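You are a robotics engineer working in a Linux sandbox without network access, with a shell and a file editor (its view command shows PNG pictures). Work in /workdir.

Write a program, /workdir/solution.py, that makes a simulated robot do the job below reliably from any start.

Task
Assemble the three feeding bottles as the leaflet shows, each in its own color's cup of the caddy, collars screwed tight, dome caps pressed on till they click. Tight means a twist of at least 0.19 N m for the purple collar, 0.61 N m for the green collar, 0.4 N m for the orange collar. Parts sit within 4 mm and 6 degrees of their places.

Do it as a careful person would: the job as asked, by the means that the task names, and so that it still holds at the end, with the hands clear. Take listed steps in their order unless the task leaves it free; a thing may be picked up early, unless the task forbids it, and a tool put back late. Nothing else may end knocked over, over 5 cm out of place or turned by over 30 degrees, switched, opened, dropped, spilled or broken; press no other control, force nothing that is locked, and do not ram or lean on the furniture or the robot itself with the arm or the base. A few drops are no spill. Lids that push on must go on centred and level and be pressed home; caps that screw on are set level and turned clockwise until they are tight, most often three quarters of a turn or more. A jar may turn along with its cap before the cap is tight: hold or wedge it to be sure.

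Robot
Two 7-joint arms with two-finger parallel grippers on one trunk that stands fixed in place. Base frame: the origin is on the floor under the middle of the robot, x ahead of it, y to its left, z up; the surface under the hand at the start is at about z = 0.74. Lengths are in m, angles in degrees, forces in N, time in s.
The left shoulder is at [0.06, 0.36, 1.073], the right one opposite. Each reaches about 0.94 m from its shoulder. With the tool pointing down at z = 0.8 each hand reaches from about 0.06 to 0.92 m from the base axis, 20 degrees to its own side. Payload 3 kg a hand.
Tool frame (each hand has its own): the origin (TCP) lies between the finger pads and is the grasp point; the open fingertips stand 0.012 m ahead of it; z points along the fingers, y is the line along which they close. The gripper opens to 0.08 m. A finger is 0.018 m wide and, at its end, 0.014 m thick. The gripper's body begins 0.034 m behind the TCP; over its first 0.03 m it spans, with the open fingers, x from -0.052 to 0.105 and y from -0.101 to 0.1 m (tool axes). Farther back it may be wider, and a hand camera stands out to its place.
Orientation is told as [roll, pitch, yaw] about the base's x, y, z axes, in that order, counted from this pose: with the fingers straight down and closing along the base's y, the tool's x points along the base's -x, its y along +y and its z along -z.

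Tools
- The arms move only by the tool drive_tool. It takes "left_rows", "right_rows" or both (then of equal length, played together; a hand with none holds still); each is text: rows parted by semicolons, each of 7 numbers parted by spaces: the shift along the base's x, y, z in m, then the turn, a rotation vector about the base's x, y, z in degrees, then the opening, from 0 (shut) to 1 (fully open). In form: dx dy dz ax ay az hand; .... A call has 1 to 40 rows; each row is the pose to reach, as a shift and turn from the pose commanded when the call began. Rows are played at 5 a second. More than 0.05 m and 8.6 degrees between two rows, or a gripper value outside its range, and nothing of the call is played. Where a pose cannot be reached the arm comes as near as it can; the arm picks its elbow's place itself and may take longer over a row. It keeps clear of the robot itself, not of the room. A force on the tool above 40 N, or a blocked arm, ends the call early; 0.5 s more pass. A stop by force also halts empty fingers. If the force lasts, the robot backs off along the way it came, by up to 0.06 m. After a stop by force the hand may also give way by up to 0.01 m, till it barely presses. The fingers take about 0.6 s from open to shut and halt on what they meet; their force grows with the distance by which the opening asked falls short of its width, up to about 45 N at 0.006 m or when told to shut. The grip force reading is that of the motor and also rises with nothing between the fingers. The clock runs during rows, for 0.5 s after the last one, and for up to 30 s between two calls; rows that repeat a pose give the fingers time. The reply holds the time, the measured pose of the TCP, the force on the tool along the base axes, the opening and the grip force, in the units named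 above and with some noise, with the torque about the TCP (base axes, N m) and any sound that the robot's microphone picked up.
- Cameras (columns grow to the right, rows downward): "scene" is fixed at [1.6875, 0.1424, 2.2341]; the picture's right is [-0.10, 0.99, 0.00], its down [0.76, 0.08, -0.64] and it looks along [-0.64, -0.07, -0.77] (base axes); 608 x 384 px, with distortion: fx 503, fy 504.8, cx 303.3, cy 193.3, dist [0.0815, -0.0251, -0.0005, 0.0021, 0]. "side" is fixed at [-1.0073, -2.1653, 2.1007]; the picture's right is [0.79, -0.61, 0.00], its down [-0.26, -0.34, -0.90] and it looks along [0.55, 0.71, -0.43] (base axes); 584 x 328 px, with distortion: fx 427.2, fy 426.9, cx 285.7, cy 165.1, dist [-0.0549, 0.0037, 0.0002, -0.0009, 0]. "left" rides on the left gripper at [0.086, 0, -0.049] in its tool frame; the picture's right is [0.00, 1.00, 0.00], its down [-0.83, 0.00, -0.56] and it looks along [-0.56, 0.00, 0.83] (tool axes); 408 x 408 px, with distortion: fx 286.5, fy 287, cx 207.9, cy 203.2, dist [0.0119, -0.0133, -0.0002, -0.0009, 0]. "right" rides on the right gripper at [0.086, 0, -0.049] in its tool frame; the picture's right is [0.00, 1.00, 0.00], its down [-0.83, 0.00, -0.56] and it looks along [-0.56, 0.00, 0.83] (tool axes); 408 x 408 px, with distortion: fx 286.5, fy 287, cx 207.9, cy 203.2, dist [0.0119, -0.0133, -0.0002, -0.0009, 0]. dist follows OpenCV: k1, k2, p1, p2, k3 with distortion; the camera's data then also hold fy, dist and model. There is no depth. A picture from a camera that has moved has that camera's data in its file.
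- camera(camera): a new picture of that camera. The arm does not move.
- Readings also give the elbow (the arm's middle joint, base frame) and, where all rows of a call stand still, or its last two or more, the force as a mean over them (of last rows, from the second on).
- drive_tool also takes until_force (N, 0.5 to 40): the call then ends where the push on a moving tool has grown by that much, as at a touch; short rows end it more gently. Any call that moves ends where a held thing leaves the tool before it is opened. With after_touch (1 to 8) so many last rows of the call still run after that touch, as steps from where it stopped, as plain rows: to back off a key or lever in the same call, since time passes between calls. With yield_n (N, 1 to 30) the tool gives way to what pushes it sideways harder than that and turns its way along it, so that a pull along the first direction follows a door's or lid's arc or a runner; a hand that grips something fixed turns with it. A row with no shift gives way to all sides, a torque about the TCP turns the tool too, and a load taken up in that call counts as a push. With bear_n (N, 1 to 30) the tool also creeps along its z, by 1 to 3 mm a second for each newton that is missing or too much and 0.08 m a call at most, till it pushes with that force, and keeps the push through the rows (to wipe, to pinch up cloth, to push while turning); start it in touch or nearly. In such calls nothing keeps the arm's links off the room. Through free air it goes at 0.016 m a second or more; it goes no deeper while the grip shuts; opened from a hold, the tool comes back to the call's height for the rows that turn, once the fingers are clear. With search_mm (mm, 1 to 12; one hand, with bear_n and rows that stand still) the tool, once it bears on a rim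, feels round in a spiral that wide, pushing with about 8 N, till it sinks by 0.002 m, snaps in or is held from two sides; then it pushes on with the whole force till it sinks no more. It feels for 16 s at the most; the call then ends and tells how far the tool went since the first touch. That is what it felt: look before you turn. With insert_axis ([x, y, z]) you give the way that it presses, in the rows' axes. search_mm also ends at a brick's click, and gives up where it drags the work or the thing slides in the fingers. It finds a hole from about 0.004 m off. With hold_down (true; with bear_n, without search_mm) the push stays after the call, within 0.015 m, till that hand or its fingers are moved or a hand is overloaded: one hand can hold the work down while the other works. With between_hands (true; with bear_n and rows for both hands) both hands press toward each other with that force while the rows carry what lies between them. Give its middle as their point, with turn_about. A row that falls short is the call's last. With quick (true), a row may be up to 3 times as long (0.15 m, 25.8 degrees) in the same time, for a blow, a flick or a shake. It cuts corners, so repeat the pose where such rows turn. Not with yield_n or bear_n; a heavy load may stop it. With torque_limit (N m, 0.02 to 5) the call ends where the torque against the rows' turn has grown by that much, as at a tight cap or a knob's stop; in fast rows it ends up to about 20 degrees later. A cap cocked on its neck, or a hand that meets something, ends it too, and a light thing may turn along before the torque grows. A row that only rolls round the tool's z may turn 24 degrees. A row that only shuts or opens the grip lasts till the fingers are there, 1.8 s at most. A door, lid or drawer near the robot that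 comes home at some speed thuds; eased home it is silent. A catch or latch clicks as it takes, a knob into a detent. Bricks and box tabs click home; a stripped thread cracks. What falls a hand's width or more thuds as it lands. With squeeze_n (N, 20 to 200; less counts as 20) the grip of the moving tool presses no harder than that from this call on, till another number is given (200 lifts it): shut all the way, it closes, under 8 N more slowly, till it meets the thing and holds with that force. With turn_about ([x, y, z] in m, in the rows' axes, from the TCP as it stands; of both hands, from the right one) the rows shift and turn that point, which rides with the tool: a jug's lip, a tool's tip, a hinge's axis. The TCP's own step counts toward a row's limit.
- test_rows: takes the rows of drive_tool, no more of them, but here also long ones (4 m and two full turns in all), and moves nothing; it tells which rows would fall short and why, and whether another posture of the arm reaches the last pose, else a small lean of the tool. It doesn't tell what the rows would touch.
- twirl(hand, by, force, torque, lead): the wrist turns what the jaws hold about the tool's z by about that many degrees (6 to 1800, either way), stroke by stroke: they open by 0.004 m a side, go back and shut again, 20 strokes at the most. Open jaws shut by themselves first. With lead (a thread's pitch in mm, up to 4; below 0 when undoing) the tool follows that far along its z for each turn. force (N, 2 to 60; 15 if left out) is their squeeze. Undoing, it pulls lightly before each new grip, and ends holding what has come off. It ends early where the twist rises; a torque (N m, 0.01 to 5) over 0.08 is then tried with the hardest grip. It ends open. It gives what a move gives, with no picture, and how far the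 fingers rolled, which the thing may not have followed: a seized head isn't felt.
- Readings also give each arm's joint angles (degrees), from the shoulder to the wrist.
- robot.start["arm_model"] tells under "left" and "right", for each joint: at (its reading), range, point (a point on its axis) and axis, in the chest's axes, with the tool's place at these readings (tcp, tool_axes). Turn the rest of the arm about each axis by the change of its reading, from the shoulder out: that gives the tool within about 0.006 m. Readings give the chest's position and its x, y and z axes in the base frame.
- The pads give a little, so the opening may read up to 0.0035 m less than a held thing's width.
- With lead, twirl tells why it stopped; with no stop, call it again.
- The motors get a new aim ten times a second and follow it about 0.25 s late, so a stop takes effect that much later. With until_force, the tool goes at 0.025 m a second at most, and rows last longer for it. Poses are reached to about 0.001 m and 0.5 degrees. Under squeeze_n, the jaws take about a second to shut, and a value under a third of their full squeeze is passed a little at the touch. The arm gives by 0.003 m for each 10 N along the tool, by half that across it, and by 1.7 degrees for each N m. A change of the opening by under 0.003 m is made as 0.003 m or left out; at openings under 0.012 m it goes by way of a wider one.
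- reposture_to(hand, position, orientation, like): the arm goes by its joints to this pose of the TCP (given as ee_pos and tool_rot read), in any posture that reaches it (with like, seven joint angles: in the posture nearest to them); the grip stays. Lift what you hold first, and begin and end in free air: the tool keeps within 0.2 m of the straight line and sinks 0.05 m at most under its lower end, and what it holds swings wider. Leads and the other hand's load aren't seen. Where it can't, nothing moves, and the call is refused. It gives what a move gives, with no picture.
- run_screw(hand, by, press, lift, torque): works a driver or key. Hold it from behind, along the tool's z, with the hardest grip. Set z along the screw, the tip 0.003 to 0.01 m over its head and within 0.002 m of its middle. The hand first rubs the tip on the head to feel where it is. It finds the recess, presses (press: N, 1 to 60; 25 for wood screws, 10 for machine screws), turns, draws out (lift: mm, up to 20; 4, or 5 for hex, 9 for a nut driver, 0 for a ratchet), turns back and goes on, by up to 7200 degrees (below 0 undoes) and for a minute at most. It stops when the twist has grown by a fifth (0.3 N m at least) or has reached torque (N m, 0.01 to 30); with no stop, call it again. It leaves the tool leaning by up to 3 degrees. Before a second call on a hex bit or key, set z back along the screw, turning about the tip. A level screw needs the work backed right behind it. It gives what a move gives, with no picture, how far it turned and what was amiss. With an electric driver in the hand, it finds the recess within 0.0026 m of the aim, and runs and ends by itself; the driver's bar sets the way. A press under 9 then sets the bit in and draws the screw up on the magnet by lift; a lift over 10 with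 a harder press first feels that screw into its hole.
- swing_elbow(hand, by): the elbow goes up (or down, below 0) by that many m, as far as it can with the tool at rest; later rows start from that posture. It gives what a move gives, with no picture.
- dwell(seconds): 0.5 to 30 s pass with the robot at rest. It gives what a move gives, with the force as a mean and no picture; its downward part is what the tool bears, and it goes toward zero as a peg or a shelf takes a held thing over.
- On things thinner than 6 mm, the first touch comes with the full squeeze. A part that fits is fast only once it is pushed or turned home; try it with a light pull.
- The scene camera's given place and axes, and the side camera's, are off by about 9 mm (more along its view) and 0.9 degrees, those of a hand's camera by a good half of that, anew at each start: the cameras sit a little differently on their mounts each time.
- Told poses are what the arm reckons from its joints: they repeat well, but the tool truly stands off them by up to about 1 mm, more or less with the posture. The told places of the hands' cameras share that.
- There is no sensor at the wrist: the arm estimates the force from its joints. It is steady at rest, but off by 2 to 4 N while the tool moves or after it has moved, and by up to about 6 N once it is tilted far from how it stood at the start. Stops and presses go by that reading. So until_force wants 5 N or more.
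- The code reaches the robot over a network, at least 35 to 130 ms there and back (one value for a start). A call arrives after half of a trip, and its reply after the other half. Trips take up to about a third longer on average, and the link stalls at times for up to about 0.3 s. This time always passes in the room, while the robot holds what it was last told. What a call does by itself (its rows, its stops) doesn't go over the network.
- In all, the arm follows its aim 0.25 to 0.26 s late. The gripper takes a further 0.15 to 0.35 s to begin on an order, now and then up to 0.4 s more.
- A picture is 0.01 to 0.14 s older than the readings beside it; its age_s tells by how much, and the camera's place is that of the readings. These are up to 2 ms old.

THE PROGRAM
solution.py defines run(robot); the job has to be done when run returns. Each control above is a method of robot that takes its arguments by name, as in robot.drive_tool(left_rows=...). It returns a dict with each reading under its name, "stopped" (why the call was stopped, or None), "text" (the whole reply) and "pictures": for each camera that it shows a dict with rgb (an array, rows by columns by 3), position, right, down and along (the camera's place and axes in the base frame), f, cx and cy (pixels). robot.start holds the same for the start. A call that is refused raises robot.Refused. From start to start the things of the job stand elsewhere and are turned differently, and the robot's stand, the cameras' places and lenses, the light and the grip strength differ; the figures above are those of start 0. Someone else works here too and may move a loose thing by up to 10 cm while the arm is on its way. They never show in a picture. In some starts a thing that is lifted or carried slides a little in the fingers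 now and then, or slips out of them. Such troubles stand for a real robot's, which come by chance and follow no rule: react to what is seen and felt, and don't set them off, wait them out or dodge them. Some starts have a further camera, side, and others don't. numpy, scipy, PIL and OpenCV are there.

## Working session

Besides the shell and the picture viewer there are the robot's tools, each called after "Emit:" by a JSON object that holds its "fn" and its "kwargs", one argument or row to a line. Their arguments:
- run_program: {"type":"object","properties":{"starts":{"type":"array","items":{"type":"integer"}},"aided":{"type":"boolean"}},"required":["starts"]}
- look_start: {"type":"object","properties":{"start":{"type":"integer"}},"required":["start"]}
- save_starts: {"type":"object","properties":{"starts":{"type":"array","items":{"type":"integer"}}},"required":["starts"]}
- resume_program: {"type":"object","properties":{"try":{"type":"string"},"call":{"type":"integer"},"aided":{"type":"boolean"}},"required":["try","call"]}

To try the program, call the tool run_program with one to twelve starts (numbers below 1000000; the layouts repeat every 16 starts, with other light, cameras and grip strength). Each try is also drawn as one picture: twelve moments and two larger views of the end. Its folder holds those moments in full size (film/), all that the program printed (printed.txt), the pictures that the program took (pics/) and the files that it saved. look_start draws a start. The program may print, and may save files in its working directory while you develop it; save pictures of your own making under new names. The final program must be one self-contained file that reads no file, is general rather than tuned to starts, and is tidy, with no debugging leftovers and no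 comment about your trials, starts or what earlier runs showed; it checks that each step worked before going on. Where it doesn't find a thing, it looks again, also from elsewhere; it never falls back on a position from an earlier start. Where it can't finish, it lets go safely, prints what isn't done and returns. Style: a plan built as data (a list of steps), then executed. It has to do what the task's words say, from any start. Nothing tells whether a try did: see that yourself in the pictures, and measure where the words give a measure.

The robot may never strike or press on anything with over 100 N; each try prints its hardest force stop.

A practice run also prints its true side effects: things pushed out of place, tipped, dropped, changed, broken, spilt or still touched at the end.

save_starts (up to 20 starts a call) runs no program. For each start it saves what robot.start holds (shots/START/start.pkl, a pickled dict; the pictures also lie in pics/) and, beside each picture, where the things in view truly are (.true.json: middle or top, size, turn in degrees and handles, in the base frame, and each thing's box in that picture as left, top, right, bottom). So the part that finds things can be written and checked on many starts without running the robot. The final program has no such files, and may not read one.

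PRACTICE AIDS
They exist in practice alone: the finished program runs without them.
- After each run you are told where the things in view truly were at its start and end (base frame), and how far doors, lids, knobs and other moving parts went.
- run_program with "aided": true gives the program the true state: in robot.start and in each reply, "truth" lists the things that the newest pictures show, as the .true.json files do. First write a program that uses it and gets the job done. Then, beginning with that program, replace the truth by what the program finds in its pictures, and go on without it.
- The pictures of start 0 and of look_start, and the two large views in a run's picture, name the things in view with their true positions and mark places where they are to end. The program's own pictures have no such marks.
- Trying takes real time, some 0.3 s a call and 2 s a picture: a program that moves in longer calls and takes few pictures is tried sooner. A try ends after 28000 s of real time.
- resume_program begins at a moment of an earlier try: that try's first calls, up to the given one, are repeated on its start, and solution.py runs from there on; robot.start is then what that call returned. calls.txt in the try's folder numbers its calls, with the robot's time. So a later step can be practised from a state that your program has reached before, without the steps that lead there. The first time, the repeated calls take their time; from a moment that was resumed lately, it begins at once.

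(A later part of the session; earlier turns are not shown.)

```bash
cd /workdir/dev/src; cat 00_head.py 10_motion.py 20_shapes.py
```

```text
"""Assemble three feeding bottles in their caddy.

The hand cameras find the parts by fitting their outlines to the pictures. The plan then
puts on bottles, nipples, collars and dome caps in the order of the leaflet. A collar is
run down in the cup, and tightened in the air while the other hand holds the bottle.

Lengths are in m, angles in degrees. A pose is (x, y, z, yaw, pitch) in the base frame;
at pitch 0 the fingers point down, and a negative pitch swings them toward the heading.
"""
import itertools
import math
from dataclasses import dataclass, field

import cv2
import numpy as np
from scipy.ndimage import map_coordinates
from scipy.optimize import least_squares, linear_sum_assignment
from scipy.spatial.transform import Rotation

TABLE = 0.74
UP = np.array([0.0, 0.0, 1.0])
COLOURS = ('purple', 'green', 'orange')


class Setback(Exception):
    """A step did not go as it should have."""


# ---------------------------------------------------------------------------- the arms

DOWN = np.diag([-1.0, 1.0, -1.0])
JAW_SPAN = 0.08
WRIST_BACK, WRIST_ASIDE, WRIST_REACH = 0.207, 0.088, 0.712
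TWIST_RANGE = (-195.0, 105.0)


def tool_axes(yaw, pitch=0.0):
    return Rotation.from_euler('yz', [pitch, yaw], degrees=True).as_matrix() @ DOWN


def heading(angle):
    return np.array([math.cos(math.radians(angle)), math.sin(math.radians(angle)), 0.0])


def bearing(vector):
    return math.degrees(math.atan2(vector[1], vector[0]))


def nearest_turn(angle, to):
    return angle + 360.0 * round((to - angle) / 360.0)


def pose_at(xy, z, yaw, pitch=0.0):
    return np.array([xy[0], xy[1], z, yaw, pitch], float)


def raised(pose, by):
    return pose + np.array([0.0, 0.0, by, 0.0, 0.0])


class Arm:
    """The readings of one arm, the pose it was last sent to, and what it can reach."""

    def __init__(self, side, start):
        self.side = side
        self.sign = 1 if side == 'left' else -1
        self.shoulder = np.add(start['chest position'], start['arm_model'][side]['point'][0])
        self.load = []
        self.mount = np.zeros(6)
        self.read(start, 0.0)
        self.read(start, self.azimuth(self.pos) + self.sign * self.joints[6])
        self.opening = min(1.0, self.width / JAW_SPAN)
        self.aim, self.aim_axes = self.pose.copy(), self.axes

    def read(self, reply, yaw_near):
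        self.pos, angles, self.force, self.torque, self.joints, self.elbow = (
            np.array(reply[f'{self.side}_{key}'], float) for key in
            ('ee_pos', 'tool_rot', 'contact_force', 'ft_torque', 'joint angles', 'elbow'))
        self.width = float(reply[f'{self.side}_gripper_width'])
        self.axes = Rotation.from_euler('xyz', angles, degrees=True).as_matrix() @ DOWN
        yaw = nearest_turn(bearing(self.axes[:, 1]) - 90.0, yaw_near)
        pitch = math.degrees(math.atan2(-self.axes[:, 2] @ heading(yaw), -self.axes[2, 2]))
        self.pose = np.array([*self.pos, yaw, pitch])

    def rebase(self):
        """Count the next rows from where the tool is; true while it presses on nothing."""
        self.aim = np.array([*self.pos, *self.aim[3:]])
        if Rotation.from_matrix(self.axes @ self.aim_axes.T).magnitude() > math.radians(0.7):
            self.aim, self.aim_axes = self.pose.copy(), self.axes

    def azimuth(self, point):
        return bearing(point[:2] - self.shoulder[:2])

    def yaws(self, point):
        """The least and the greatest yaw that the wrist allows over a point."""
        return sorted(self.azimuth(point) + self.sign * twist for twist in TWIST_RANGE)

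    def wrist(self, pose):
        along = tool_axes(*pose[3:])[:, 2]
        flange = pose[:3] - WRIST_BACK * along
        aside = self.shoulder - flange
        aside -= (aside @ along) * along
        return flange + WRIST_ASIDE * aside / np.linalg.norm(aside)

    def slack(self, pose):
        """How much farther the arm could stretch."""
        return WRIST_REACH - np.linalg.norm(self.wrist(pose) - self.shoulder)

    def drawn_in(self, pose):
        """The pose, drawn level toward the shoulder as far as the arm's length demands."""
        pose = pose.copy()
        while self.slack(pose) < 0.0:
            pose[:3] -= 0.002 * heading(self.azimuth(pose))
        return pose

    def line(self, goal, step, turn):
        """Poses from the last aim to the goal, at most step and turn apart."""
        way = goal - self.aim
        count = max(1, math.ceil(np.linalg.norm(way[:3]) / step),
                    math.ceil(np.linalg.norm(way[3:]) / turn))
        return [self.aim + way * (k + 1) / count for k in range(count)]

    def rows(self, poses):
        rows = []
        for pose in poses:
            turn = Rotation.from_matrix(tool_axes(*pose[3:]) @ self.aim_axes.T)
            numbers = (*(pose[:3] - self.aim[:3]), *turn.as_rotvec(degrees=True), self.opening)
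            rows.append(' '.join(f'{number:.5f}' for number in numbers))
        return ';'.join(rows)


class Mover:
    """Turns poses into calls of drive_tool and keeps both arms' readings up to date."""

    def __init__(self, robot):
        self.robot = robot
        self.arms = [Arm(side, robot.start) for side in ('left', 'right')]
        self.heard = ''

    def other(self, arm):
        return self.arms[1 - self.arms.index(arm)]

    def play(self, paths, **options):
        """Play each arm's poses together. Tells why they ended early, or None."""
        length = max(len(path) for path in paths.values())
        paths = {arm: path + path[-1:] * (length - len(path)) for arm, path in paths.items()}
        self.heard, first = '', 0
        while first < length:
            last = first + 1
            while last < min(length, first + 40) and all(
                    abs(path[last][3] - arm.aim[3]) < 170.0 for arm, path in paths.items()):
                last += 1
            rows = {f'{arm.side}_rows': arm.rows(path[first:last]) for arm, path in paths.items()}
            reply = self.robot.drive_tool(**rows, **options)
            self.heard += ' '.join(
                line for line in reply['text'].splitlines() if line.startswith('heard'))
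            stop = reply['stopped'] or ('out of reach' if 'out of reach' in reply['text'] else None)
            for arm in self.arms:
                goal = paths[arm][last - 1] if arm in paths else arm.aim
                arm.read(reply, (arm.aim[3] + goal[3]) / 2)
                if arm in paths and stop:
                    arm.rebase()
                elif arm in paths:
                    arm.aim, arm.aim_axes = goal, tool_axes(*goal[3:])
            if stop:
                return stop
            first = last
        return None

    def push(self, arm, goal, step=0.004, turn=8.0, hold=0, **options):
        """Go on from the last aim, which lies beyond the tool while it presses."""
        return self.play({arm: arm.line(goal, step, turn) + [goal] * hold}, **options)

    def move_all(self, goals, step=0.045, turn=8.0, hold=0):
        """Move through free air."""
        for arm in goals:
            arm.rebase()
        stop = self.play({arm: arm.line(goal, step, turn) + [goal] * hold
                          for arm, goal in goals.items()})
        if stop:
            raise Setback(stop)

    def move(self, arm, goal, **options):
        self.move_all({arm: goal}, **options)

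    def settle(self, arm, goal):
        """Move through free air, and take out what error is left."""
        for _ in range(3):
            self.move(arm, goal, step=0.02, hold=3)
            if np.linalg.norm(arm.pos - goal[:3]) < 0.0005:
                break

    def spin(self, arm, yaw, hold=1):
        """Turn the upright tool about its own axis, which may go faster than other turns."""
        stop = self.push(arm, pose_at(arm.aim, arm.aim[2], yaw), turn=20.0, hold=hold)
        if stop:
            raise Setback(stop)

    def raise_elbow(self, arm):
        """Bring an elbow that has drifted aside back up, with the tool at rest."""
        aside = (arm.elbow - arm.shoulder) @ heading(arm.azimuth(arm.wrist(arm.pose)) + 90.0)
        if abs(aside) > 0.06:
            arm.read(self.robot.swing_elbow(hand=arm.side, by=0.3), arm.pose[3])
            arm.rebase()

    def reposture(self, arm, joints):
        """Take up the given posture where the upright tool stands, unless it is near already."""
        if np.max(np.abs(arm.joints - joints)) > 25.0:
            reply = self.robot.reposture_to(hand=arm.side, position=arm.aim[:3].tolist(),
                                            orientation=[0.0, 0.0, float(arm.aim[3])],
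                                            like=joints.tolist())
            arm.read(reply, arm.pose[3])
            arm.rebase()

    def jaws(self, arm, width, **options):
        arm.opening = min(1.0, width / JAW_SPAN)
        self.play({arm: [arm.aim] * 4}, **options)

    def release(self, arm, width):
        """Open a little first, since fingers that spring wide open jolt what they held."""
        self.jaws(arm, arm.width + 0.004)
        self.jaws(arm, width)


# --------------------------------------------------------------------------- the parts

@dataclass(frozen=True)
class Kind:
    """A round part. Heights count from its base; the profile is (radius, height) pairs."""
    profile: tuple
    sleeve: tuple = None      # the heights between which a clear part is coloured
    grip: float = 0.0         # where the fingers take it
    grip_width: float = 0.0
    seat: float = 0.0         # its base above the table, once assembled
    give: float = 0.0         # the share of its width that it loses in a grip

    @property
    def height(self):
        return self.profile[-1][1]

    @property
    def radius(self):
        return max(radius for radius, _ in self.profile)

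    @property
    def middle(self):
        """The height of the middle of what is coloured."""
        return sum(self.sleeve) / 2 if self.sleeve else self.height / 2


KINDS = {
    'cup': Kind(((0.035, 0.0), (0.035, 0.0263)), grip=0.020, grip_width=0.069, seat=0.009),
    'bottle': Kind(((0.028, 0.0), (0.028, 0.079), (0.0215, 0.090), (0.0215, 0.106)),
                   sleeve=(0.0125, 0.0675), grip=0.102, grip_width=0.043, seat=0.009),
    'nipple': Kind(((0.0162, 0.0), (0.0162, 0.006), (0.0216, 0.0061), (0.0216, 0.0086),
                    (0.0151, 0.0087), (0.0154, 0.018), (0.0133, 0.024), (0.007, 0.029),
                    (0.0053, 0.033), (0.0057, 0.042), (0.0025, 0.0453)),
                   grip=0.0225, grip_width=0.026, seat=0.109, give=0.15),
    'collar': Kind(((0.0268, 0.0), (0.027, 0.0164), (0.0212, 0.0165), (0.0212, 0.0238)),
                   grip=0.020, grip_width=0.053, seat=0.1037),
    'dome': Kind(((0.025, 0.0), (0.025, 0.0257), (0.0205, 0.036), (0.0175, 0.0395), (0.012, 0.041)),
                 grip=0.025, grip_width=0.047, seat=0.1207, give=0.05),
}
CUP_PITCH = 0.085
PARTS = ('bottle', 'nipple', 'collar', 'dome')


@dataclass(eq=False)
class Thing:
    kind: str
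    colour: str
    base: np.ndarray
    axis: np.ndarray = field(default_factory=lambda: UP)
    score: float = 0.0        # how well its outline last fitted, from 0 to 1
    pinch: np.ndarray = None  # the line along which fingers squeeze it

    def __str__(self):
        return 'nipple' if self.kind == 'nipple' else f'{self.colour} {self.kind}'

    @property
    def shape(self):
        return KINDS[self.kind]

    @property
    def middle(self):
        return self.at(self.shape.middle)

    @property
    def lean(self):
        return math.degrees(math.acos(np.clip(self.axis[2], -1.0, 1.0)))

    def at(self, height):
        return self.base + height * self.axis

    def copy(self):
        return Thing(self.kind, self.colour, self.base, self.axis, self.score, self.pinch)

    def take_place_of(self, other):
        self.base, self.axis, self.score = other.base, other.axis, other.score

    def split(self, points):
        """Each point's distance from the axis, and its height along it."""
        height = (points - self.base) @ self.axis
        return np.linalg.norm(points - self.base - height[..., None] * self.axis, axis=-1), height

    def contains(self, points, margin=0.0):
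        out, height = self.split(points)
        radii, heights = np.array(self.shape.profile).T
        return ((out < np.interp(height, heights, radii) + margin)
                & (height > -margin) & (height < heights[-1] + margin))

    def distance(self, points):
        """How far each point is from the thing, taken as a pile of discs."""
        out, height = (value[..., None] for value in self.split(points))
        radii, heights = np.array(self.shape.profile).T
        beside = out - np.maximum(radii[:-1], radii[1:])
        beyond = np.maximum(heights[:-1] - height, height - heights[1:])
        outside = np.hypot(np.maximum(beside, 0.0), np.maximum(beyond, 0.0))
        return np.min(outside + np.minimum(np.maximum(beside, beyond), 0.0), axis=-1)

    def outline(self, eye):
        """Points where the colour ends as seen from eye, with tangents and outward ways."""
        shape, axis = self.shape, self.axis
        profile = np.array([(shape.radius, z) for z in shape.sleeve] if shape.sleeve
                           else shape.profile)
        out, height = self.split(eye)
        near = eye - self.at(height) + 1e-9 * np.cross(axis, [0.3, 0.5, 0.8])
        near /= np.linalg.norm(near)
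        across = np.cross(axis, near)
        runs = np.diff(profile, axis=0)
        lengths = np.linalg.norm(runs, axis=1)
        faces = np.vstack([[0, -1], runs[:, ::-1] * [1, -1] / lengths[:, None], [0, 1]])
        angles = np.linspace(-np.pi, np.pi, 72, endpoint=False)
        ring = np.outer(np.cos(angles), near) + np.outer(np.sin(angles), across)
        found = []
        for k, (r, z) in enumerate(profile):
            below, above = (face[0] * (out * np.cos(angles) - r) + face[1] * (height - z) > 0
                            for face in faces[k:k + 2])
            keep, way = below != above, faces[k] + faces[k + 1]
            if shape.sleeve:
                keep, way = (below, (0, 1)) if k else (above, (0, -1))
            spokes = ring[keep][::max(1, round(0.02 / r))]
            found.append((self.at(z) + r * spokes, np.cross(axis, spokes),
                          way[0] * spokes + way[1] * axis))
        for (r, z), run, length, face in zip(profile, runs, lengths, faces[1:]):
            lift = r * face[0] - face[1] * (height - z)
            if abs(lift) >= abs(out * face[0]):
                continue
            cos, count = lift / (out * face[0]), max(1, round(length / 0.0025))
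            for sin in math.sqrt(1 - cos * cos) * np.array([1, -1]):
                spoke = cos * near + sin * across
                way = run[0] * spoke + run[1] * axis
                found.append((self.at(z) + r * spoke + np.outer(np.arange(0.5, count) / count, way),
                              np.tile(way / length, (count, 1)),
                              np.tile(face[0] * spoke + face[1] * axis, (count, 1))))
        points, tangents, ways = (np.vstack(column) for column in zip(*found))
        if not shape.sleeve:
            rays = unit(points - eye)
            beside = points + 0.0015 * unit(ways - np.sum(ways * rays, 1)[:, None] * rays)
            along = beside[:, None] + np.linspace(-0.04, 0.04, 41)[:, None] * rays[:, None]
            keep = ~self.contains(along).any(axis=1)
            points, tangents, ways = points[keep], tangents[keep], ways[keep]
        if self.pinch is not None:
            squash = np.eye(3) - shape.give * np.outer(self.pinch, self.pinch)
            points, tangents = self.base + (points - self.base) @ squash, tangents @ squash
        return points, tangents, ways


def unit(vectors):
    return vectors / np.maximum(np.linalg.norm(vectors, axis=-1, keepdims=True), 1e-12)
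```

```bash
cd /workdir/dev/src; cat 30_view.py 40_find.py 50_space.py
```

```text
# ------------------------------------------------------------------------ the pictures

HUES = {'purple': (272.0, 42.0), 'green': (132.0, 52.0), 'orange': (30.0, 38.0)}
TABLE_HUE, TABLE_RGB = (213.0, 16.0), np.array([0.30, 0.42, 0.57], np.float32)


def ramp(values, low, high):
    return np.clip((values - low) / (high - low), 0.0, 1.0)


def hue_match(hsv, hue, spread):
    return ramp(np.abs((hsv[..., 0] - hue + 180.0) % 360.0 - 180.0), spread + 6.0, spread - 6.0)


def sample(image, pixels):
    return map_coordinates(image, [pixels[..., 1], pixels[..., 0]], order=1, mode='nearest')


class View:
    """A picture of a hand camera, with maps of how much each pixel has of each colour."""

    def __init__(self, picture, arm):
        self.arm, self.tool = arm, (arm.pos, arm.axes, arm.width)
        self.told_eye = np.array(picture['position'], float)
        self.told_axes = np.array([picture[key] for key in ('right', 'down', 'along')], float)
        self.focal = np.array([picture['f'], picture.get('fy', picture['f'])], float)
        self.centre = np.array([picture['cx'], picture['cy']], float)
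        self.lens = np.array(picture.get('dist', np.zeros(5)), float)
        rgb = cv2.GaussianBlur(np.asarray(picture['rgb'], np.float32) / 255, (0, 0), 0.7)
        self.size = np.array(rgb.shape[1::-1])
        hsv = cv2.cvtColor(rgb, cv2.COLOR_RGB2HSV)
        blue = (hue_match(hsv, *TABLE_HUE) > 0.5) & (hsv[..., 1] > 0.25) & (hsv[..., 2] > 0.15)
        if blue.mean() > 0.1:
            gains = TABLE_RGB / np.median(rgb[blue], axis=0)
            rgb = rgb * np.sqrt(gains / gains.mean())
            hsv = cv2.cvtColor(rgb, cv2.COLOR_RGB2HSV)
        self.rgb, self.saturation = rgb, hsv[..., 1]
        vivid = ramp(hsv[..., 1], 0.10, 0.32) * ramp(hsv[..., 1] * hsv[..., 2], 0.015, 0.05)
        self.tint = {colour: vivid * hue_match(hsv, *HUES[colour]) for colour in COLOURS}
        self.tint['orange'] *= ramp(hsv[..., 1], 0.10, 0.45)
        self.table = vivid * hue_match(hsv, *TABLE_HUE)
        self.remount()

    def remount(self):
        """Apply what is known of how the camera really sits on its hand."""
        self.eye, self.axes = self.mounted(self.arm.mount)
        self.fingers = self.finger_mask()

    def mounted(self, mount):
        return (self.told_eye + mount[:3] @ self.told_axes,
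                Rotation.from_rotvec(mount[3:]).as_matrix() @ self.told_axes)

    def finger_mask(self):
        pos, axes, width = self.tool
        mask = np.zeros(self.size[::-1], np.uint8)
        for side in (-1, 1):
            corners = [(x, side * (width / 2 + y), z) for x in (-0.011, 0.011)
                       for y, z in ((-0.001, 0.013), (0.016, 0.013), (-0.001, -0.007),
                                    (0.010, -0.034), (0.032, -0.034))]
            pixels = self.project(pos + np.array(corners) @ axes.T)
            cv2.fillConvexPoly(mask, cv2.convexHull(pixels.astype(np.int32)), 1)
        return mask

    def project(self, points):
        local = (points - self.eye) @ self.axes.T
        flat = np.clip(local[..., :2] / np.maximum(local[..., 2:], 1e-4), -1.2, 1.2)
        x, y = flat[..., 0], flat[..., 1]
        k1, k2, p1, p2, k3 = self.lens
        r2 = x * x + y * y
        scale = 1 + r2 * (k1 + r2 * (k2 + r2 * k3))
        bent = np.stack([x * scale + 2 * p1 * x * y + p2 * (r2 + 2 * x * x),
                         y * scale + 2 * p2 * x * y + p1 * (r2 + 2 * y * y)], axis=-1)
        return bent * self.focal + self.centre

    def on_level(self, pixel, z):
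        """The point at height z that a pixel shows."""
        flat = cv2.undistortPoints(((pixel - self.centre) / self.focal).reshape(1, 1, 2),
                                   np.eye(3), self.lens)
        ray = np.append(flat.ravel(), 1.0) @ self.axes
        return self.eye + ray * (z - self.eye[2]) / min(ray[2], -0.05)

    def shows(self, pixels, border=4):
        inside = np.all((pixels >= border) & (pixels < self.size - border), axis=-1)
        return inside & (sample(self.fingers, pixels) == 0)

    def edges(self, thing, others=()):
        """The open part of a thing's outline: points, their pixels, outward pixel normals."""
        points, tangents, ways = thing.outline(self.eye)
        pixels = self.project(points)
        keep = self.shows(pixels)
        reach = np.linalg.norm(points - self.eye, axis=1)[:, None]
        rays = (points - self.eye) / reach
        silhouette = (ways @ thing.axis < 0.5)[:, None] if thing.shape.sleeve else True
        for other in others:
            way = other.at(other.shape.height / 2) - self.eye
            if other is not thing and np.linalg.norm(np.cross(way, unit(thing.middle - self.eye))) < 0.13:
                depths = (rays @ way)[:, None] + np.linspace(-0.06, 0.06, 31)
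                hits = other.contains(self.eye + depths[..., None] * rays[:, None], 0.001)
                blends = silhouette if other.colour == thing.colour and not other.shape.sleeve else False
                keep &= ~(hits & (blends | (depths < reach - 0.003))).any(axis=1)
        points, tangents, ways, pixels = points[keep], tangents[keep], ways[keep], pixels[keep]
        normals = unit(self.project(points + 1e-4 * tangents) - pixels)[:, ::-1] * [1, -1]
        outward = np.sum((self.project(points + 1e-4 * ways) - pixels) * normals, axis=1)
        return points, pixels, normals * np.where(outward < 0, -1.0, 1.0)[:, None]

    def step(self, colour, pixels, normals):
        """How much more of the colour lies just inside the pixels than just outside."""
        tint = self.tint[colour]
        return sample(tint, pixels - 2.2 * normals) - sample(tint, pixels + 2.2 * normals)

    def offsets(self, colour, pixels, normals):
        """How far out along each normal the sharpest change lies, and how much that counts."""
        places = np.arange(-4.0, 4.01, 0.5)
        line = pixels[:, None] + places[:, None] * normals[:, None]
        shades = np.sqrt(np.stack([sample(self.rgb[..., k], line) for k in range(3)], axis=-1))
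        change = shades[:, 2:] - shades[:, :-2]
        change = np.linalg.norm(change - 0.7 * change.mean(axis=-1, keepdims=True), axis=-1)
        peak, rows = change[:, 1:-1].argmax(axis=1) + 1, np.arange(len(pixels))
        before, top, after = (change[rows, peak + k] for k in (-1, 0, 1))
        shift = np.clip((before - after) / np.minimum(2 * (before - 2 * top + after), -1e-9), -1, 1)
        offsets = places[peak + 1] + 0.5 * shift
        steps = self.step(colour, pixels + offsets[:, None] * normals, normals)
        return offsets, ramp(steps, 0.1, 0.5) * (top >= np.maximum(before, after))


@dataclass
class Freedom:
    """A way in which a fit may move a thing: along a direction, or round it at a pivot."""
    direction: np.ndarray
    span: float
    pivot: np.ndarray = None

    def speed(self, points):
        if self.pivot is None:
            return np.broadcast_to(self.direction, points.shape)
        return np.cross(self.direction, points - self.pivot) * math.radians(1.0)

    def apply(self, thing, amount):
        if self.pivot is None:
            thing.base = thing.base + amount * self.direction
        else:
            turn = Rotation.from_rotvec(amount * self.direction, degrees=True).as_matrix()
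            thing.base, thing.axis = self.pivot + turn @ (thing.base - self.pivot), turn @ thing.axis


def sliding(span):
    return [Freedom(direction, span) for direction in np.eye(3)[:2]]


def fit(things, views, freedoms, others=(), rounds=3, riders=()):
    """Move things as one body till their outlines match the views. Returns the match."""
    def traces():
        found = []
        for thing, view in itertools.product(things, views):
            points, pixels, normals = view.edges(thing, others)
            if len(points) >= 8:
                speeds = np.stack([view.project(points + 1e-3 * way.span * way.speed(points))
                                   for way in freedoms], axis=-1)
                found.append((thing.colour, view, pixels, normals,
                              1e3 * (speeds - pixels[..., None])))
        return found

    def shift(shares):
        for thing, (way, share) in itertools.product({*things, *riders}, zip(freedoms, shares)):
            way.apply(thing, share * way.span)

    found = traces()
    if found:
        reach = np.max([np.linalg.norm(speeds, axis=1).mean(axis=0) for *_, speeds in found], 0)
        most = int(6000 ** (1 / len(freedoms)) // 2)
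        counts = np.minimum(np.ceil(reach / 2.0), most).astype(int)
        grid = np.stack(np.meshgrid(*(np.arange(-n, n + 1) / max(n, 1) for n in counts)), -1)
        grid = grid.reshape(-1, len(freedoms))
        match = sum(view.step(colour, pixels[::2] + np.einsum('nik,gk->gni', speeds[::2], grid),
                              normals[::2]).sum(axis=1)
                    for colour, view, pixels, normals, speeds in found)
        shift(grid[np.argmax(match * (1 - 0.03 * np.sum(grid ** 2, axis=1)))])
        found = traces()
    for _ in range(rounds):
        if not found:
            break
        slopes = np.vstack([np.einsum('ni,nik->nk', normals, speeds)
                            for *_, normals, speeds in found])
        offsets, trust = np.hstack([view.offsets(colour, pixels, normals)
                                    for colour, view, pixels, normals, _ in found])
        shares = np.zeros(len(freedoms))
        for _ in range(4):
            weighted = slopes.T * trust / (1 + (offsets - slopes @ shares) ** 2)
            shares = np.linalg.solve(weighted @ slopes + 4 * np.eye(len(shares)), weighted @ offsets)
        shift(shares)
        found = traces()
    steps = [view.step(colour, pixels, normals) for colour, view, pixels, normals, _ in found]
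    score = float(np.sum(np.hstack(steps + [[]]))) / max(sum(map(len, steps)), 25)
    for thing in things:
        thing.score = score
    return score


# ------------------------------------------------------------------ finding the things

AREA = np.array([[0.20, -0.80], [1.12, 0.80]])
GOOD_FIT = 0.45
PALE_BELOW = {'purple': 0.46, 'green': 0.46, 'orange': 0.65}


def spots(view, colour):
    """The middles of the patches of a colour that are about the size of a part."""
    mask = (view.tint[colour] > 0.5).astype(np.uint8)
    mask = cv2.morphologyEx(mask, cv2.MORPH_OPEN, np.ones((2, 2), np.uint8))
    _, _, stats, middles = cv2.connectedComponentsWithStats(mask)
    for area, pixel in zip(stats[1:, cv2.CC_STAT_AREA], middles[1:]):
        point = view.on_level(pixel, TABLE + 0.02)
        size = math.sqrt(area) * ((point - view.eye) @ view.axes[2]) / view.focal[0]
        if 0.018 < size < 0.10 and np.all((point[:2] > AREA[0]) & (point[:2] < AREA[1])):
            yield pixel


def on_table(view, thing):
    """The share of a thing's outline that has the table beside it."""
    _, pixels, normals = view.edges(thing)
    return float(np.mean(sample(view.table, pixels + 4.0 * normals))) if len(pixels) else 0.0


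def right_shade(view, thing):
    """Near 1 if a collar looks deep in colour, or a dome or nipple pale; else less."""
    _, pixels, _ = view.edges(thing)
    inner = (pixels + view.project(thing.middle)) / 2
    inner = inner[sample(view.tint[thing.colour], inner) > 0.4]
    if thing.kind in ('cup', 'bottle') or len(inner) == 0:
        return 1.0
    excess = np.median(sample(view.saturation, inner)) - PALE_BELOW[thing.colour]
    return float(1.0 - 0.4 * ramp(-excess if thing.kind == 'collar' else excess, -0.02, 0.06))


def standing_guess(view, pixel, kind, colour):
    shape = KINDS[kind]
    floor = TABLE + (shape.seat if kind == 'cup' else 0.0)
    middle = view.on_level(pixel, floor + shape.middle)
    if shape.sleeve:
        middle += 0.02 * heading(bearing(middle - view.eye))
    return Thing(kind, colour, middle - shape.middle * UP)


def sightings(thing, views, span, others=()):
    """The thing as each view that shows enough of it places it, with that view."""
    found = []
    for view in views:
        if len(view.edges(thing, others)[0]) >= 0.5 * max(len(thing.outline(view.eye)[0]), 50):
            seen = thing.copy()
            fit([seen], [view], sliding(span), others, rounds=2)
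            seen.score *= right_shade(view, seen)
            found.append((seen, view))
    return found


def apart(one, other):
    return np.linalg.norm((one.middle - other.middle)[:2])


def candidates(views, wanted):
    """Standing things of the wanted (kind, colour) pairs, the best supported first."""
    guesses = []
    for view, colour in itertools.product(views, COLOURS):
        kinds = [kind for kind in KINDS if (kind, colour) in wanted]
        for pixel, kind in itertools.product(spots(view, colour) if kinds else (), kinds):
            guess = standing_guess(view, pixel, kind, colour)
            fit([guess], [view], sliding(0.014), rounds=1)
            guess.score *= right_shade(view, guess)
            if guess.score > GOOD_FIT and (kind == 'cup' or on_table(view, guess) > 0.2):
                guesses.append(guess)
    found = []
    for guess in sorted(guesses, key=lambda thing: -thing.score):
        if any(str(thing) == str(guess) and apart(thing, guess) < 0.02 for thing in found):
            continue
        seen = [thing for thing, _ in sightings(guess, views, 0.02)]
        if seen:
            weights = np.array([max(thing.score, 0.01) ** 4 for thing in seen])
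            guess.base = np.average([thing.base for thing in seen], axis=0, weights=weights)
            scores = sorted((thing.score for thing in seen), reverse=True)
            scores = scores[:max(2, math.ceil(0.7 * len(scores)))]
            guess.score = (sum(scores) + 0.15) / (len(scores) + 0.5)
            found.append(guess)
    return sorted(found, key=lambda thing: -thing.score)


def pick_cups(found):
    """The three cups in a row that the candidates support best, or None."""
    cups = [[thing for thing in found if (thing.kind, thing.colour) == ('cup', colour)]
            for colour in COLOURS]
    rows = [row for row in itertools.product(*cups)
            if abs(apart(row[0], row[2]) - 2 * CUP_PITCH) < 0.02
            and np.linalg.norm(row[0].base + row[2].base - 2 * row[1].base) < 0.03]
    return list(max(rows, key=lambda row: sum(cup.score for cup in row))) if rows else None


def line_up(cups):
    """Put the cups exactly in a row, at their true distance."""
    middle = np.mean([cup.base for cup in cups], axis=0)
    along = unit(cups[2].base - cups[0].base)
    for k, cup in enumerate(cups):
        cup.base = middle + (k - 1) * CUP_PITCH * along


def pick_parts(found, wanted, taken):
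    """The best candidates for the wanted (kind, colour) pairs, one to a place."""
    wanted, picked = list(wanted), []
    for thing in found:
        if ((thing.kind, thing.colour) in wanted and thing.score > GOOD_FIT
                and all(apart(thing, other) > 0.04 for other in [*picked, *taken])):
            wanted.remove((thing.kind, thing.colour))
            picked.append(thing)
    return picked


def calibrate(arms, views, things):
    """Find how each camera sits on its hand, so that all views agree on the things' places."""
    for span in (0.018, 0.005):
        rays = [(k, view, unit(view.axes @ (seen.middle - view.eye)))
                for k, thing in enumerate(things)
                for seen, view in sightings(thing, views, span, things[:k] + things[k + 1:])
                if seen.score > 0.55]
        middles = np.array([thing.middle for thing in things])

        def unpack(values):
            shifts = np.pad(values[6 * len(arms):].reshape(-1, 2), ((0, 0), (0, 1)))
            return dict(zip(arms, values[:6 * len(arms)].reshape(-1, 6))), shifts

        def misses(values):
            mounts, shifts = unpack(values)
            frames = {view: view.mounted(mounts[view.arm]) for view in views}
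            errors = [values[:6 * len(arms)] / 0.012, shifts.ravel() / 0.05]
            for k, view, ray in rays:
                local = frames[view][1] @ (middles[k] + shifts[k] - frames[view][0])
                errors.append((local - ray * (local @ ray))[:2] / (0.002 * local[2]))
            return np.hstack(errors)

        first = np.hstack([arm.mount for arm in arms] + [np.zeros(2 * len(things))])
        mounts, shifts = unpack(least_squares(misses, first, loss='soft_l1', x_scale=0.01,
                                              max_nfev=25).x)
        for arm in arms:
            arm.mount = mounts[arm]
        for thing, shift in zip(things, shifts):
            thing.base = thing.base + shift
        for view in views:
            view.remount()


# --------------------------------------------------------------------- room to move in

CAMERA = np.array([0.086, 0.0, -0.049])
CELL = 0.01
PLATE = np.array([0.13, 0.043])
LEAFLET_SLOPE, LEAFLET_HEIGHT = 2.0, 0.28


def slab(xs, ys, zs):
    """Points all over a level rectangle at the first z, and round its edge at the others."""
    x, y = np.meshgrid(*(np.linspace(*ends, math.ceil(np.ptp(ends) / 0.012) + 1)
                         for ends in (xs, ys)))
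    edge = np.isin(x, xs) | np.isin(y, ys)
    return np.vstack([np.stack([x, y, np.full_like(x, z)], axis=-1)[edge | (z == zs[0])]
                      for z in zs])


PALM = np.vstack([slab((-0.032, 0.032), (-0.102, 0.102), (-0.034, -0.06, -0.09)),
                  slab((-0.053, -0.032), (-0.022, 0.022), (-0.034, -0.06, -0.09)),
                  slab((0.032, 0.106), (-0.024, 0.024), (-0.034, -0.055, -0.08))])
FINGER = np.array([(x, y, z) for x in (-0.01, 0.0, 0.01)
                   for z, inner, outer in ((0.012, 0.0, 0.015), (0.003, 0.0, 0.015),
                                           (-0.006, 0.0, 0.016), (-0.02, 0.008, 0.024),
                                           (-0.034, 0.012, 0.029))
                   for y in (inner, (inner + outer) / 2, outer)])


def arm_balls(arm, pose, width):
    """Middles and radii of balls that cover the hand, the wrist and the forearm."""
    finger = FINGER + [0.0, width / 2, 0.0]
    hand = np.vstack([finger, finger * [1, -1, 1], PALM])
    column = np.outer([0.13, 0.17, WRIST_BACK], [0.0, 0.0, -1.0])
    wrist = arm.wrist(pose)
    forearm = wrist + np.outer(np.arange(0.0, 0.3, 0.04), unit(arm.shoulder - wrist))
    middles = np.vstack([pose[:3] + np.vstack([hand, column]) @ tool_axes(*pose[3:]).T, forearm])
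    return middles, np.where(np.arange(len(middles)) < len(hand), 0.0, 0.056)


def plate_distance(cups, points):
    along = unit(cups[2].base - cups[0].base)
    local = np.abs((points - cups[1].base) @ np.array([along, np.cross(UP, along)]).T) - PLATE
    gaps = np.concatenate([local, points[..., 2:] - cups[1].base[2]], axis=-1)
    return np.linalg.norm(np.maximum(gaps, 0.0), axis=-1) + np.minimum(gaps.max(axis=-1), 0.0)


class Ground:
    """Where the table is, and where the leaflet's stand begins, as the views show it."""

    def __init__(self, views, cups, things):
        self.xs, self.ys = (np.arange(low, high, CELL) for low, high in AREA.T)
        self.cells = np.stack(np.meshgrid(self.xs, self.ys, [TABLE], indexing='ij'), -1)[:, :, 0]
        self.top = plate_distance(cups, self.cells) < 0.012
        for view in views:
            pixels = view.project(self.cells)
            self.top |= view.shows(pixels) & (sample(view.table, pixels) > 0.5)
        for thing in things:
            self.top |= thing.distance(self.cells) < 0.012
        covered = sum(np.pad(self.top, ((0, 14), (0, 0)))[k:k + len(self.xs)] for k in range(14)) == 0
        covered[self.xs < 0.6], covered[-1] = False, True
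        foot = self.xs[covered.argmax(axis=0)] - CELL / 2
        self.foot = np.min([np.roll(foot, k) for k in (-1, 0, 1)], axis=0)

    def distance(self, points):
        """How far each point is from the table and the leaflet."""
        height = points[..., 2] - TABLE
        ahead = np.interp(points[..., 1], self.ys, self.foot) - points[..., 0]
        leaflet = np.maximum(0.9 * (ahead + height / LEAFLET_SLOPE), height - LEAFLET_HEIGHT)
        return np.minimum(leaflet, height + 0.008)

    def inland(self):
        """Points of the table that lie well away from its edges and from the leaflet."""
        inside = cv2.erode(self.top.astype(np.uint8), np.ones((13, 13), np.uint8), borderValue=0)
        return self.cells[::2, ::2][inside[::2, ::2] > 0]
```

```bash
cd /workdir/dev/src; sed -n 1,340p 60_job.py
```

```text
# ----------------------------------------------------------------------------- the job

TIGHT = {'purple': 0.19, 'green': 0.61, 'orange': 0.40}
TIGHT_MARGIN = 0.35
THREAD_PITCH = 0.0035
THREAD_RISE = 0.0055          # how much higher a collar lies before it is screwed down
COLLAR_GRIP_Z = TABLE + 0.1255
GENTLE, FIRM = 20, 200
SURVEY = ((0.40, 0.33, 1.14, 0.0), (0.62, 0.30, 1.12, -90.0), (0.62, 0.18, 1.12, 80.0))
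SECOND_SURVEY = ((0.58, 0.22, 1.10, 0.0), (0.76, 0.36, 1.08, -130.0), (0.45, 0.42, 1.12, -60.0))
CLOSE_LOOK_Z = TABLE + 0.15
PARK = (0.35, 0.50, 1.10, 0.0)
PARK_JOINTS = np.array([-26.0, -43.0, 0.0, 153.0, 0.0, 70.0, -26.0])
STATION = (0.52, 0.05, 1.10, 0.0)


def mirrored(arm, place):
    """A place given for the left arm, as a pose of this arm."""
    x, y, z, yaw = place
    return pose_at((x, arm.sign * y), z, arm.sign * yaw)


class Job:
    """What is known of the things on the table, and the steps that assemble them."""

    def __init__(self, robot):
        self.robot = robot
        self.mover = Mover(robot)
        self.arms = self.mover.arms
        self.cups, self.loose, self.ground, self.views = None, [], None, []
        self.stacks = {colour: {} for colour in COLOURS}

    # ---- what is where

    def cup(self, colour):
        return self.cups[COLOURS.index(colour)]

    def on_caddy(self):
        return self.cups + [thing for stack in self.stacks.values() for thing in stack.values()]

    def things(self, but=()):
        return [thing for thing in self.on_caddy() + self.loose if thing not in but]

    def unplaced(self):
        return [(kind, 'orange' if kind == 'nipple' else colour)
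                for kind in PARTS for colour in COLOURS if kind not in self.stacks[colour]]

    def gap(self, points, but=(), things=None):
        """How far each point is from everything but the named things."""
        middle, span = points.mean(axis=0), np.linalg.norm(np.ptp(points, axis=0))
        near = [thing for thing in (self.things(but) if things is None else things)
                if np.linalg.norm(thing.middle - middle) < span + 0.1]
        return np.min([self.ground.distance(points), plate_distance(self.cups, points) + 0.002,
                       *(thing.distance(points) for thing in near)], axis=0)

    def clearance(self, arm, pose, width, but=(), things=None):
        middles, radii = arm_balls(arm, pose, width)
        return float(np.min(self.gap(middles, but, things) - radii))

    def allowed(self, arm, pose):
        """Within the arm's reach, and well away from the other arm at rest."""
        rest = mirrored(self.mover.other(arm), PARK)
        return arm.slack(pose) >= 0.0 and np.linalg.norm((pose - rest)[:2]) > 0.30

    # ---- looking

    def look(self, arm):
        self.carry(arm)
        return View(self.robot.camera(camera=arm.side)['pictures'][arm.side], arm)

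    def look_round(self, places):
        views = []
        for place in places:
            self.mover.move_all({arm: mirrored(arm, place) for arm in self.arms}, hold=1)
            views += [self.look(arm) for arm in self.arms]
        return views

    def survey(self):
        """Find the caddy and every part that is not yet on it."""
        for arm in self.arms:
            self.rise(arm, 1.08)
        first, views, wanted = self.cups is None, [], self.unplaced()
        for places in (SURVEY, SECOND_SURVEY):
            views += self.look_round(places)
            found = candidates(views, set(wanted) | {('cup', c) for c in COLOURS if first})
            cups = pick_cups(found) if first else self.find_caddy(views)
            parts = pick_parts(found, wanted, cups or [])
            if cups and len(parts) == len(wanted):
                break
        if not cups:
            raise Setback('the caddy is not to be seen')
        if first:
            calibrate(self.arms, views, cups + parts)
            line_up(cups)
            self.ground = Ground(views, cups, parts)
        self.cups, self.loose, self.views = cups, parts, views
        self.mover.move_all({arm: mirrored(arm, PARK) for arm in self.arms})
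        for arm in self.arms:
            self.park(arm)

    def align_cameras(self):
        close = [view for arm in self.arms for view in self.look_closely(arm)]
        calibrate(self.arms, self.views + close, self.things())
        line_up(self.cups)

    def look_closely(self, arm):
        """Views of one thing from three sides, as low as the hand may go, for the calibration."""
        poses = [pose_at(thing.base, CLOSE_LOOK_Z, 0.0) for thing in self.loose + self.cups]
        costs = [abs(arm.slack(pose) - 0.15) - 0.3 * (thing.kind == 'bottle')
                 + (arm.slack(pose) < 0.03 or not self.allowed(arm, pose))
                 + (self.ground.distance(pose[:3]) < 0.13)
                 for thing, pose in zip(self.loose + self.cups, poses)]
        pose, views = poses[int(np.argmin(costs))], []
        yaws = arm.azimuth(pose) + arm.sign * np.array([-130.0, -25.0, 80.0])
        self.travel(arm, pose_at(pose, CLOSE_LOOK_Z, yaws[1]))
        for yaw in yaws[[1, 0, 2]]:
            self.mover.spin(arm, yaw, hold=3)
            views.append(self.look(arm))
        return views

    def caddy_freedoms(self, span, turn, colour='green'):
        return sliding(span) + [Freedom(UP, turn, self.cup(colour).base)]

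    def fit_caddy(self, views, span, turn, colour='green', others=()):
        """Copies of what stands on the caddy, moved as one to where the views show them."""
        copies = [thing.copy() for thing in self.on_caddy()]
        shown = [thing for thing in copies if thing.kind in ('cup', 'bottle')]
        fit(shown, views, self.caddy_freedoms(span, turn, colour), [*copies, *others],
            riders=copies)
        return copies

    def find_caddy(self, views):
        """The cups, after looking for the caddy near where it was; None if it isn't seen."""
        best = self.fit_caddy(views, 0.006, 3.0, others=self.loose)
        if best[0].score < GOOD_FIT:
            homes = [thing.copy() for thing in self.on_caddy()]
            for view, cup in itertools.product(views, homes[:3]):
                level = TABLE + (0.045 if self.stacks[cup.colour] else 0.025)
                for pixel in spots(view, cup.colour):
                    way = (view.on_level(pixel, level) - cup.base) * [1, 1, 0]
                    if np.linalg.norm(way) < 0.15:
                        for thing, home in zip(self.on_caddy(), homes):
                            thing.base = home.base + way
                        trial = self.fit_caddy(views, 0.025, 25.0, cup.colour)
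                        best = max(best, trial, key=lambda copies: copies[0].score)
            if best[0].score < GOOD_FIT:
                best = homes
                best[0].score = 0.0
        for thing, copy in zip(self.on_caddy(), best):
            thing.take_place_of(copy)
        return self.cups if best[0].score >= GOOD_FIT else None

    def sight(self, view, thing, span):
        """Update a thing's place from a view; False if it isn't there."""
        seen = thing.copy()
        if fit([seen], [view], sliding(span), self.things([thing])) < GOOD_FIT:
            return False
        thing.take_place_of(seen)
        return True

    # ---- moving

    def carry(self, arm):
        """Bring the place of what the arm holds up to date."""
        for thing, base, axis in arm.load:
            thing.base, thing.axis = arm.pos + arm.axes @ base, arm.axes @ axis
            thing.pinch = arm.axes[:, 1] if len(arm.load) == 1 else None

    def hold(self, arm, things):
        arm.load = [(thing, (thing.base - arm.pos) @ arm.axes, thing.axis @ arm.axes)
                    for thing in things]

    def held(self, arm):
        self.carry(arm)
        return [thing for thing, _, _ in arm.load]

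    def cruise(self, arm):
        """The lowest height at which the hand and its load pass over everything."""
        held = self.held(arm)
        hang = max([0.02] + [arm.pos[2] - thing.base[2] for thing in held])
        tops = [thing.at(thing.shape.height)[2] for thing in self.things(held)]
        return max(tops + [TABLE + 0.106]) + hang + 0.022

    def rise(self, arm, z):
        """Go straight up, and toward the shoulder only where the arm's length demands it."""
        goal = pose_at(arm.pos, z, *arm.pose[3:])
        if goal[2] > arm.pos[2] + 0.002:
            upright = arm.pose.copy()
            while upright[2] < z and arm.slack(raised(upright, 0.005)) > -0.003:
                upright[2] += 0.005
            if arm.pos[2] + 0.004 < upright[2] < z:
                self.mover.move(arm, upright)
            self.mover.move(arm, arm.drawn_in(goal) if upright[2] < z else goal)

    def park(self, arm):
        rest = mirrored(arm, PARK)
        if np.linalg.norm(arm.pos - rest[:3]) > 0.01:
            self.rise(arm, self.cruise(arm) + 0.03)
            self.mover.raise_elbow(arm)
            self.mover.move(arm, rest)
        self.mover.reposture(arm, PARK_JOINTS * [arm.sign, 1, 1, 1, 1, 1, arm.sign])

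    def travel(self, arm, goal):
        """Park the other arm, then go up, across and down to the goal."""
        self.park(self.mover.other(arm))
        height = self.cruise(arm)
        self.rise(arm, height)
        self.mover.raise_elbow(arm)
        above = arm.drawn_in(pose_at(goal, max(height, goal[2]), *goal[3:]))
        self.mover.move(arm, above, hold=1)
        if np.linalg.norm((above - goal)[:3]) > 0.001:
            self.mover.move(arm, goal, hold=1)

    def lower(self, arm, goal, force=6.0):
        """Go down to the goal, or till the hand feels something. True if it did."""
        arm.rebase()
        stop = self.mover.push(arm, goal, until_force=force)
        if stop and 'as much as was asked' not in stop:
            raise Setback(stop)
        return bool(stop)

    # ---- choosing how to take hold

    def grip_pose(self, thing, yaw, pitch):
        pose = pose_at(thing.at(thing.shape.grip), thing.at(thing.shape.grip)[2], yaw, pitch)
        return raised(pose, 0.005 * abs(math.sin(math.radians(pitch))))

    def opening(self, thing):
        return min(JAW_SPAN, thing.shape.grip_width + 0.02)

    def best_yaw(self, arm, pose_for, width, target, but, things=None):
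        """The cost and pose of the best yaw, or None: roomy, with a clear view, and near."""
        options = []
        for yaw in np.arange(*arm.yaws(target.base), 10.0):
            pose = pose_for(yaw)
            if not self.allowed(arm, pose):
                continue
            room = self.clearance(arm, pose, width, but, things)
            if room < 0.003:
                continue
            eye = pose[:3] + 0.04 * UP + tool_axes(*pose[3:]) @ CAMERA
            line = eye + np.outer(np.linspace(0.0, 0.75, 10), target.middle - eye)
            view = np.min(self.gap(line, but, things))
            cost = (3.0 * max(0.0, 1 - room / 0.015) + max(0.0, 1 - view / 0.025)
                    + abs(yaw - arm.azimuth(pose)) / 200.0)
            options.append((cost, pose))
        return min(options, key=lambda option: option[0], default=None)

    def grasp(self, arm, thing, pitches=(0.0,), things=None):
        """The cost and pose of this arm's best grasp of an upright thing, or None."""
        options = []
        for pitch in pitches:
            option = self.best_yaw(arm, lambda yaw: self.grip_pose(thing, yaw, pitch),
                                   self.opening(thing), thing, [thing], things)
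            if option:
                options.append((option[0] + abs(pitch) / 12.0, option[1]))
        return min(options, key=lambda option: option[0], default=None)

    def any_grasp(self, thing, things=None):
        """The arm and the pose for taking a thing, with the tool leaning if need be."""
        for pitches in ((0.0,), (-12.0, 12.0, -22.0, 22.0), (-30.0, 30.0, -38.0, 38.0)):
            options = [(*option, arm) for arm in self.arms
                       if (option := self.grasp(arm, thing, pitches, things))]
            if options:
                _, pose, arm = min(options, key=lambda option: option[0] - option[2].slack(option[1]))
                return arm, pose
        return None, None

    def serving(self, point):
        """The arms that can work upright over a cup at this point, the nearer first."""
        poses = [pose_at(point, TABLE + z, 0.0) for z in (0.105, 0.185)]
        arms = [arm for arm in self.arms if all(self.allowed(arm, pose) for pose in poses)]
        return sorted(arms, key=lambda arm: -arm.slack(poses[0]))

    # ---- taking and putting down

    def take(self, arm, thing, pose, squeeze=GENTLE):
        """Go to a thing, look at it from high and from low, and shut the fingers on it."""
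        arm.opening = self.opening(thing) / JAW_SPAN
        self.travel(arm, arm.drawn_in(pose_at(pose, self.cruise(arm), *pose[3:])))
        over = thing.shape.height - thing.shape.grip + 0.03
        planned = thing.base
        for span in (0.012, 0.004):
            if not self.sight(self.look(arm), thing, span) or np.linalg.norm(thing.base - planned) > 0.008:
                raise Setback(f'the {thing} is not where it was')
            pose = self.grip_pose(thing, *pose[3:])
            self.mover.settle(arm, raised(pose, over))
        if self.lower(arm, pose) and arm.pos[2] > pose[2] + 0.003:
            raise Setback(f'the fingers met something on their way to the {thing}')
        self.shut(arm, thing, squeeze)
        self.hold(arm, [thing])

    def shut(self, arm, thing, squeeze):
        self.mover.jaws(arm, 0.0, squeeze_n=squeeze)
        if abs(arm.width - thing.shape.grip_width) > 0.0045:
            raise Setback(f'the fingers do not hold the {thing}')

    def let_go(self, arm):
        for thing in self.held(arm):
            thing.pinch = None
        arm.load = []
        self.mover.release(arm, arm.width + 0.016)

    def see_held(self, arm, view):
        """Measure how the load sits in the fingers: as taken or lower, unless it plainly isn't."""
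        held, (ahead, across, along) = self.held(arm), arm.axes.T
        slid, swung = [thing.copy() for thing in held], [thing.copy() for thing in held]
        for span, turn in ((0.009, 12.0), (0.003, 3.0)):
            freedoms = [Freedom(across, 0.003), Freedom(along, span)]
            fit(slid, [view], freedoms, slid)
            fit(swung, [view], freedoms + [Freedom(ahead, span), Freedom(across, turn, arm.pos)], swung)
        best = swung if swung[0].score > slid[0].score + 0.15 else slid
        if best[0].score < 0.3:
            raise Setback(f'the {held[0]} is not to be seen in the fingers')
        for thing, copy in zip(held, best):
            thing.take_place_of(copy)
        self.hold(arm, held)

    def upright_pose(self, arm, base, yaw):
        """The pose at which the load stands upright with its base at this point."""
        _, offset, axis = arm.load[0]
        pitch = math.degrees(math.atan2(axis[0], -axis[2]))
        pitch = 0.0 if abs(pitch) < 2.0 else pitch
        return np.array([*(base - tool_axes(yaw, pitch) @ offset), yaw, pitch])

    def free_spot(self, thing, arm, takers):
        """The pose at which the arm best sets its load down for one of the takers."""
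        others = self.finished_pile() + [other for other in self.loose if other is not thing]
        points = self.ground.inland()
        room = np.min([plate_distance(self.cups, points) - 0.04]
                      + [np.linalg.norm((points - other.middle)[:, :2], axis=1)
                         - (0.08 if other.kind == 'bottle' else 0.03) for other in others], axis=0)
        costs = np.linalg.norm(points - thing.base, axis=1) + 8.0 * np.maximum(0.075 - room, 0.0)
        for point in points[np.argsort(costs)]:
            there = Thing(thing.kind, thing.colour, point)
            if any(taker.slack(pose_at(point, TABLE, 0.0)) > 0.02
                   and self.grasp(taker, there, things=others) for taker in takers):
                option = self.best_yaw(arm, lambda yaw: self.upright_pose(arm, point, yaw),
                                       self.opening(thing), there, [thing], others)
```

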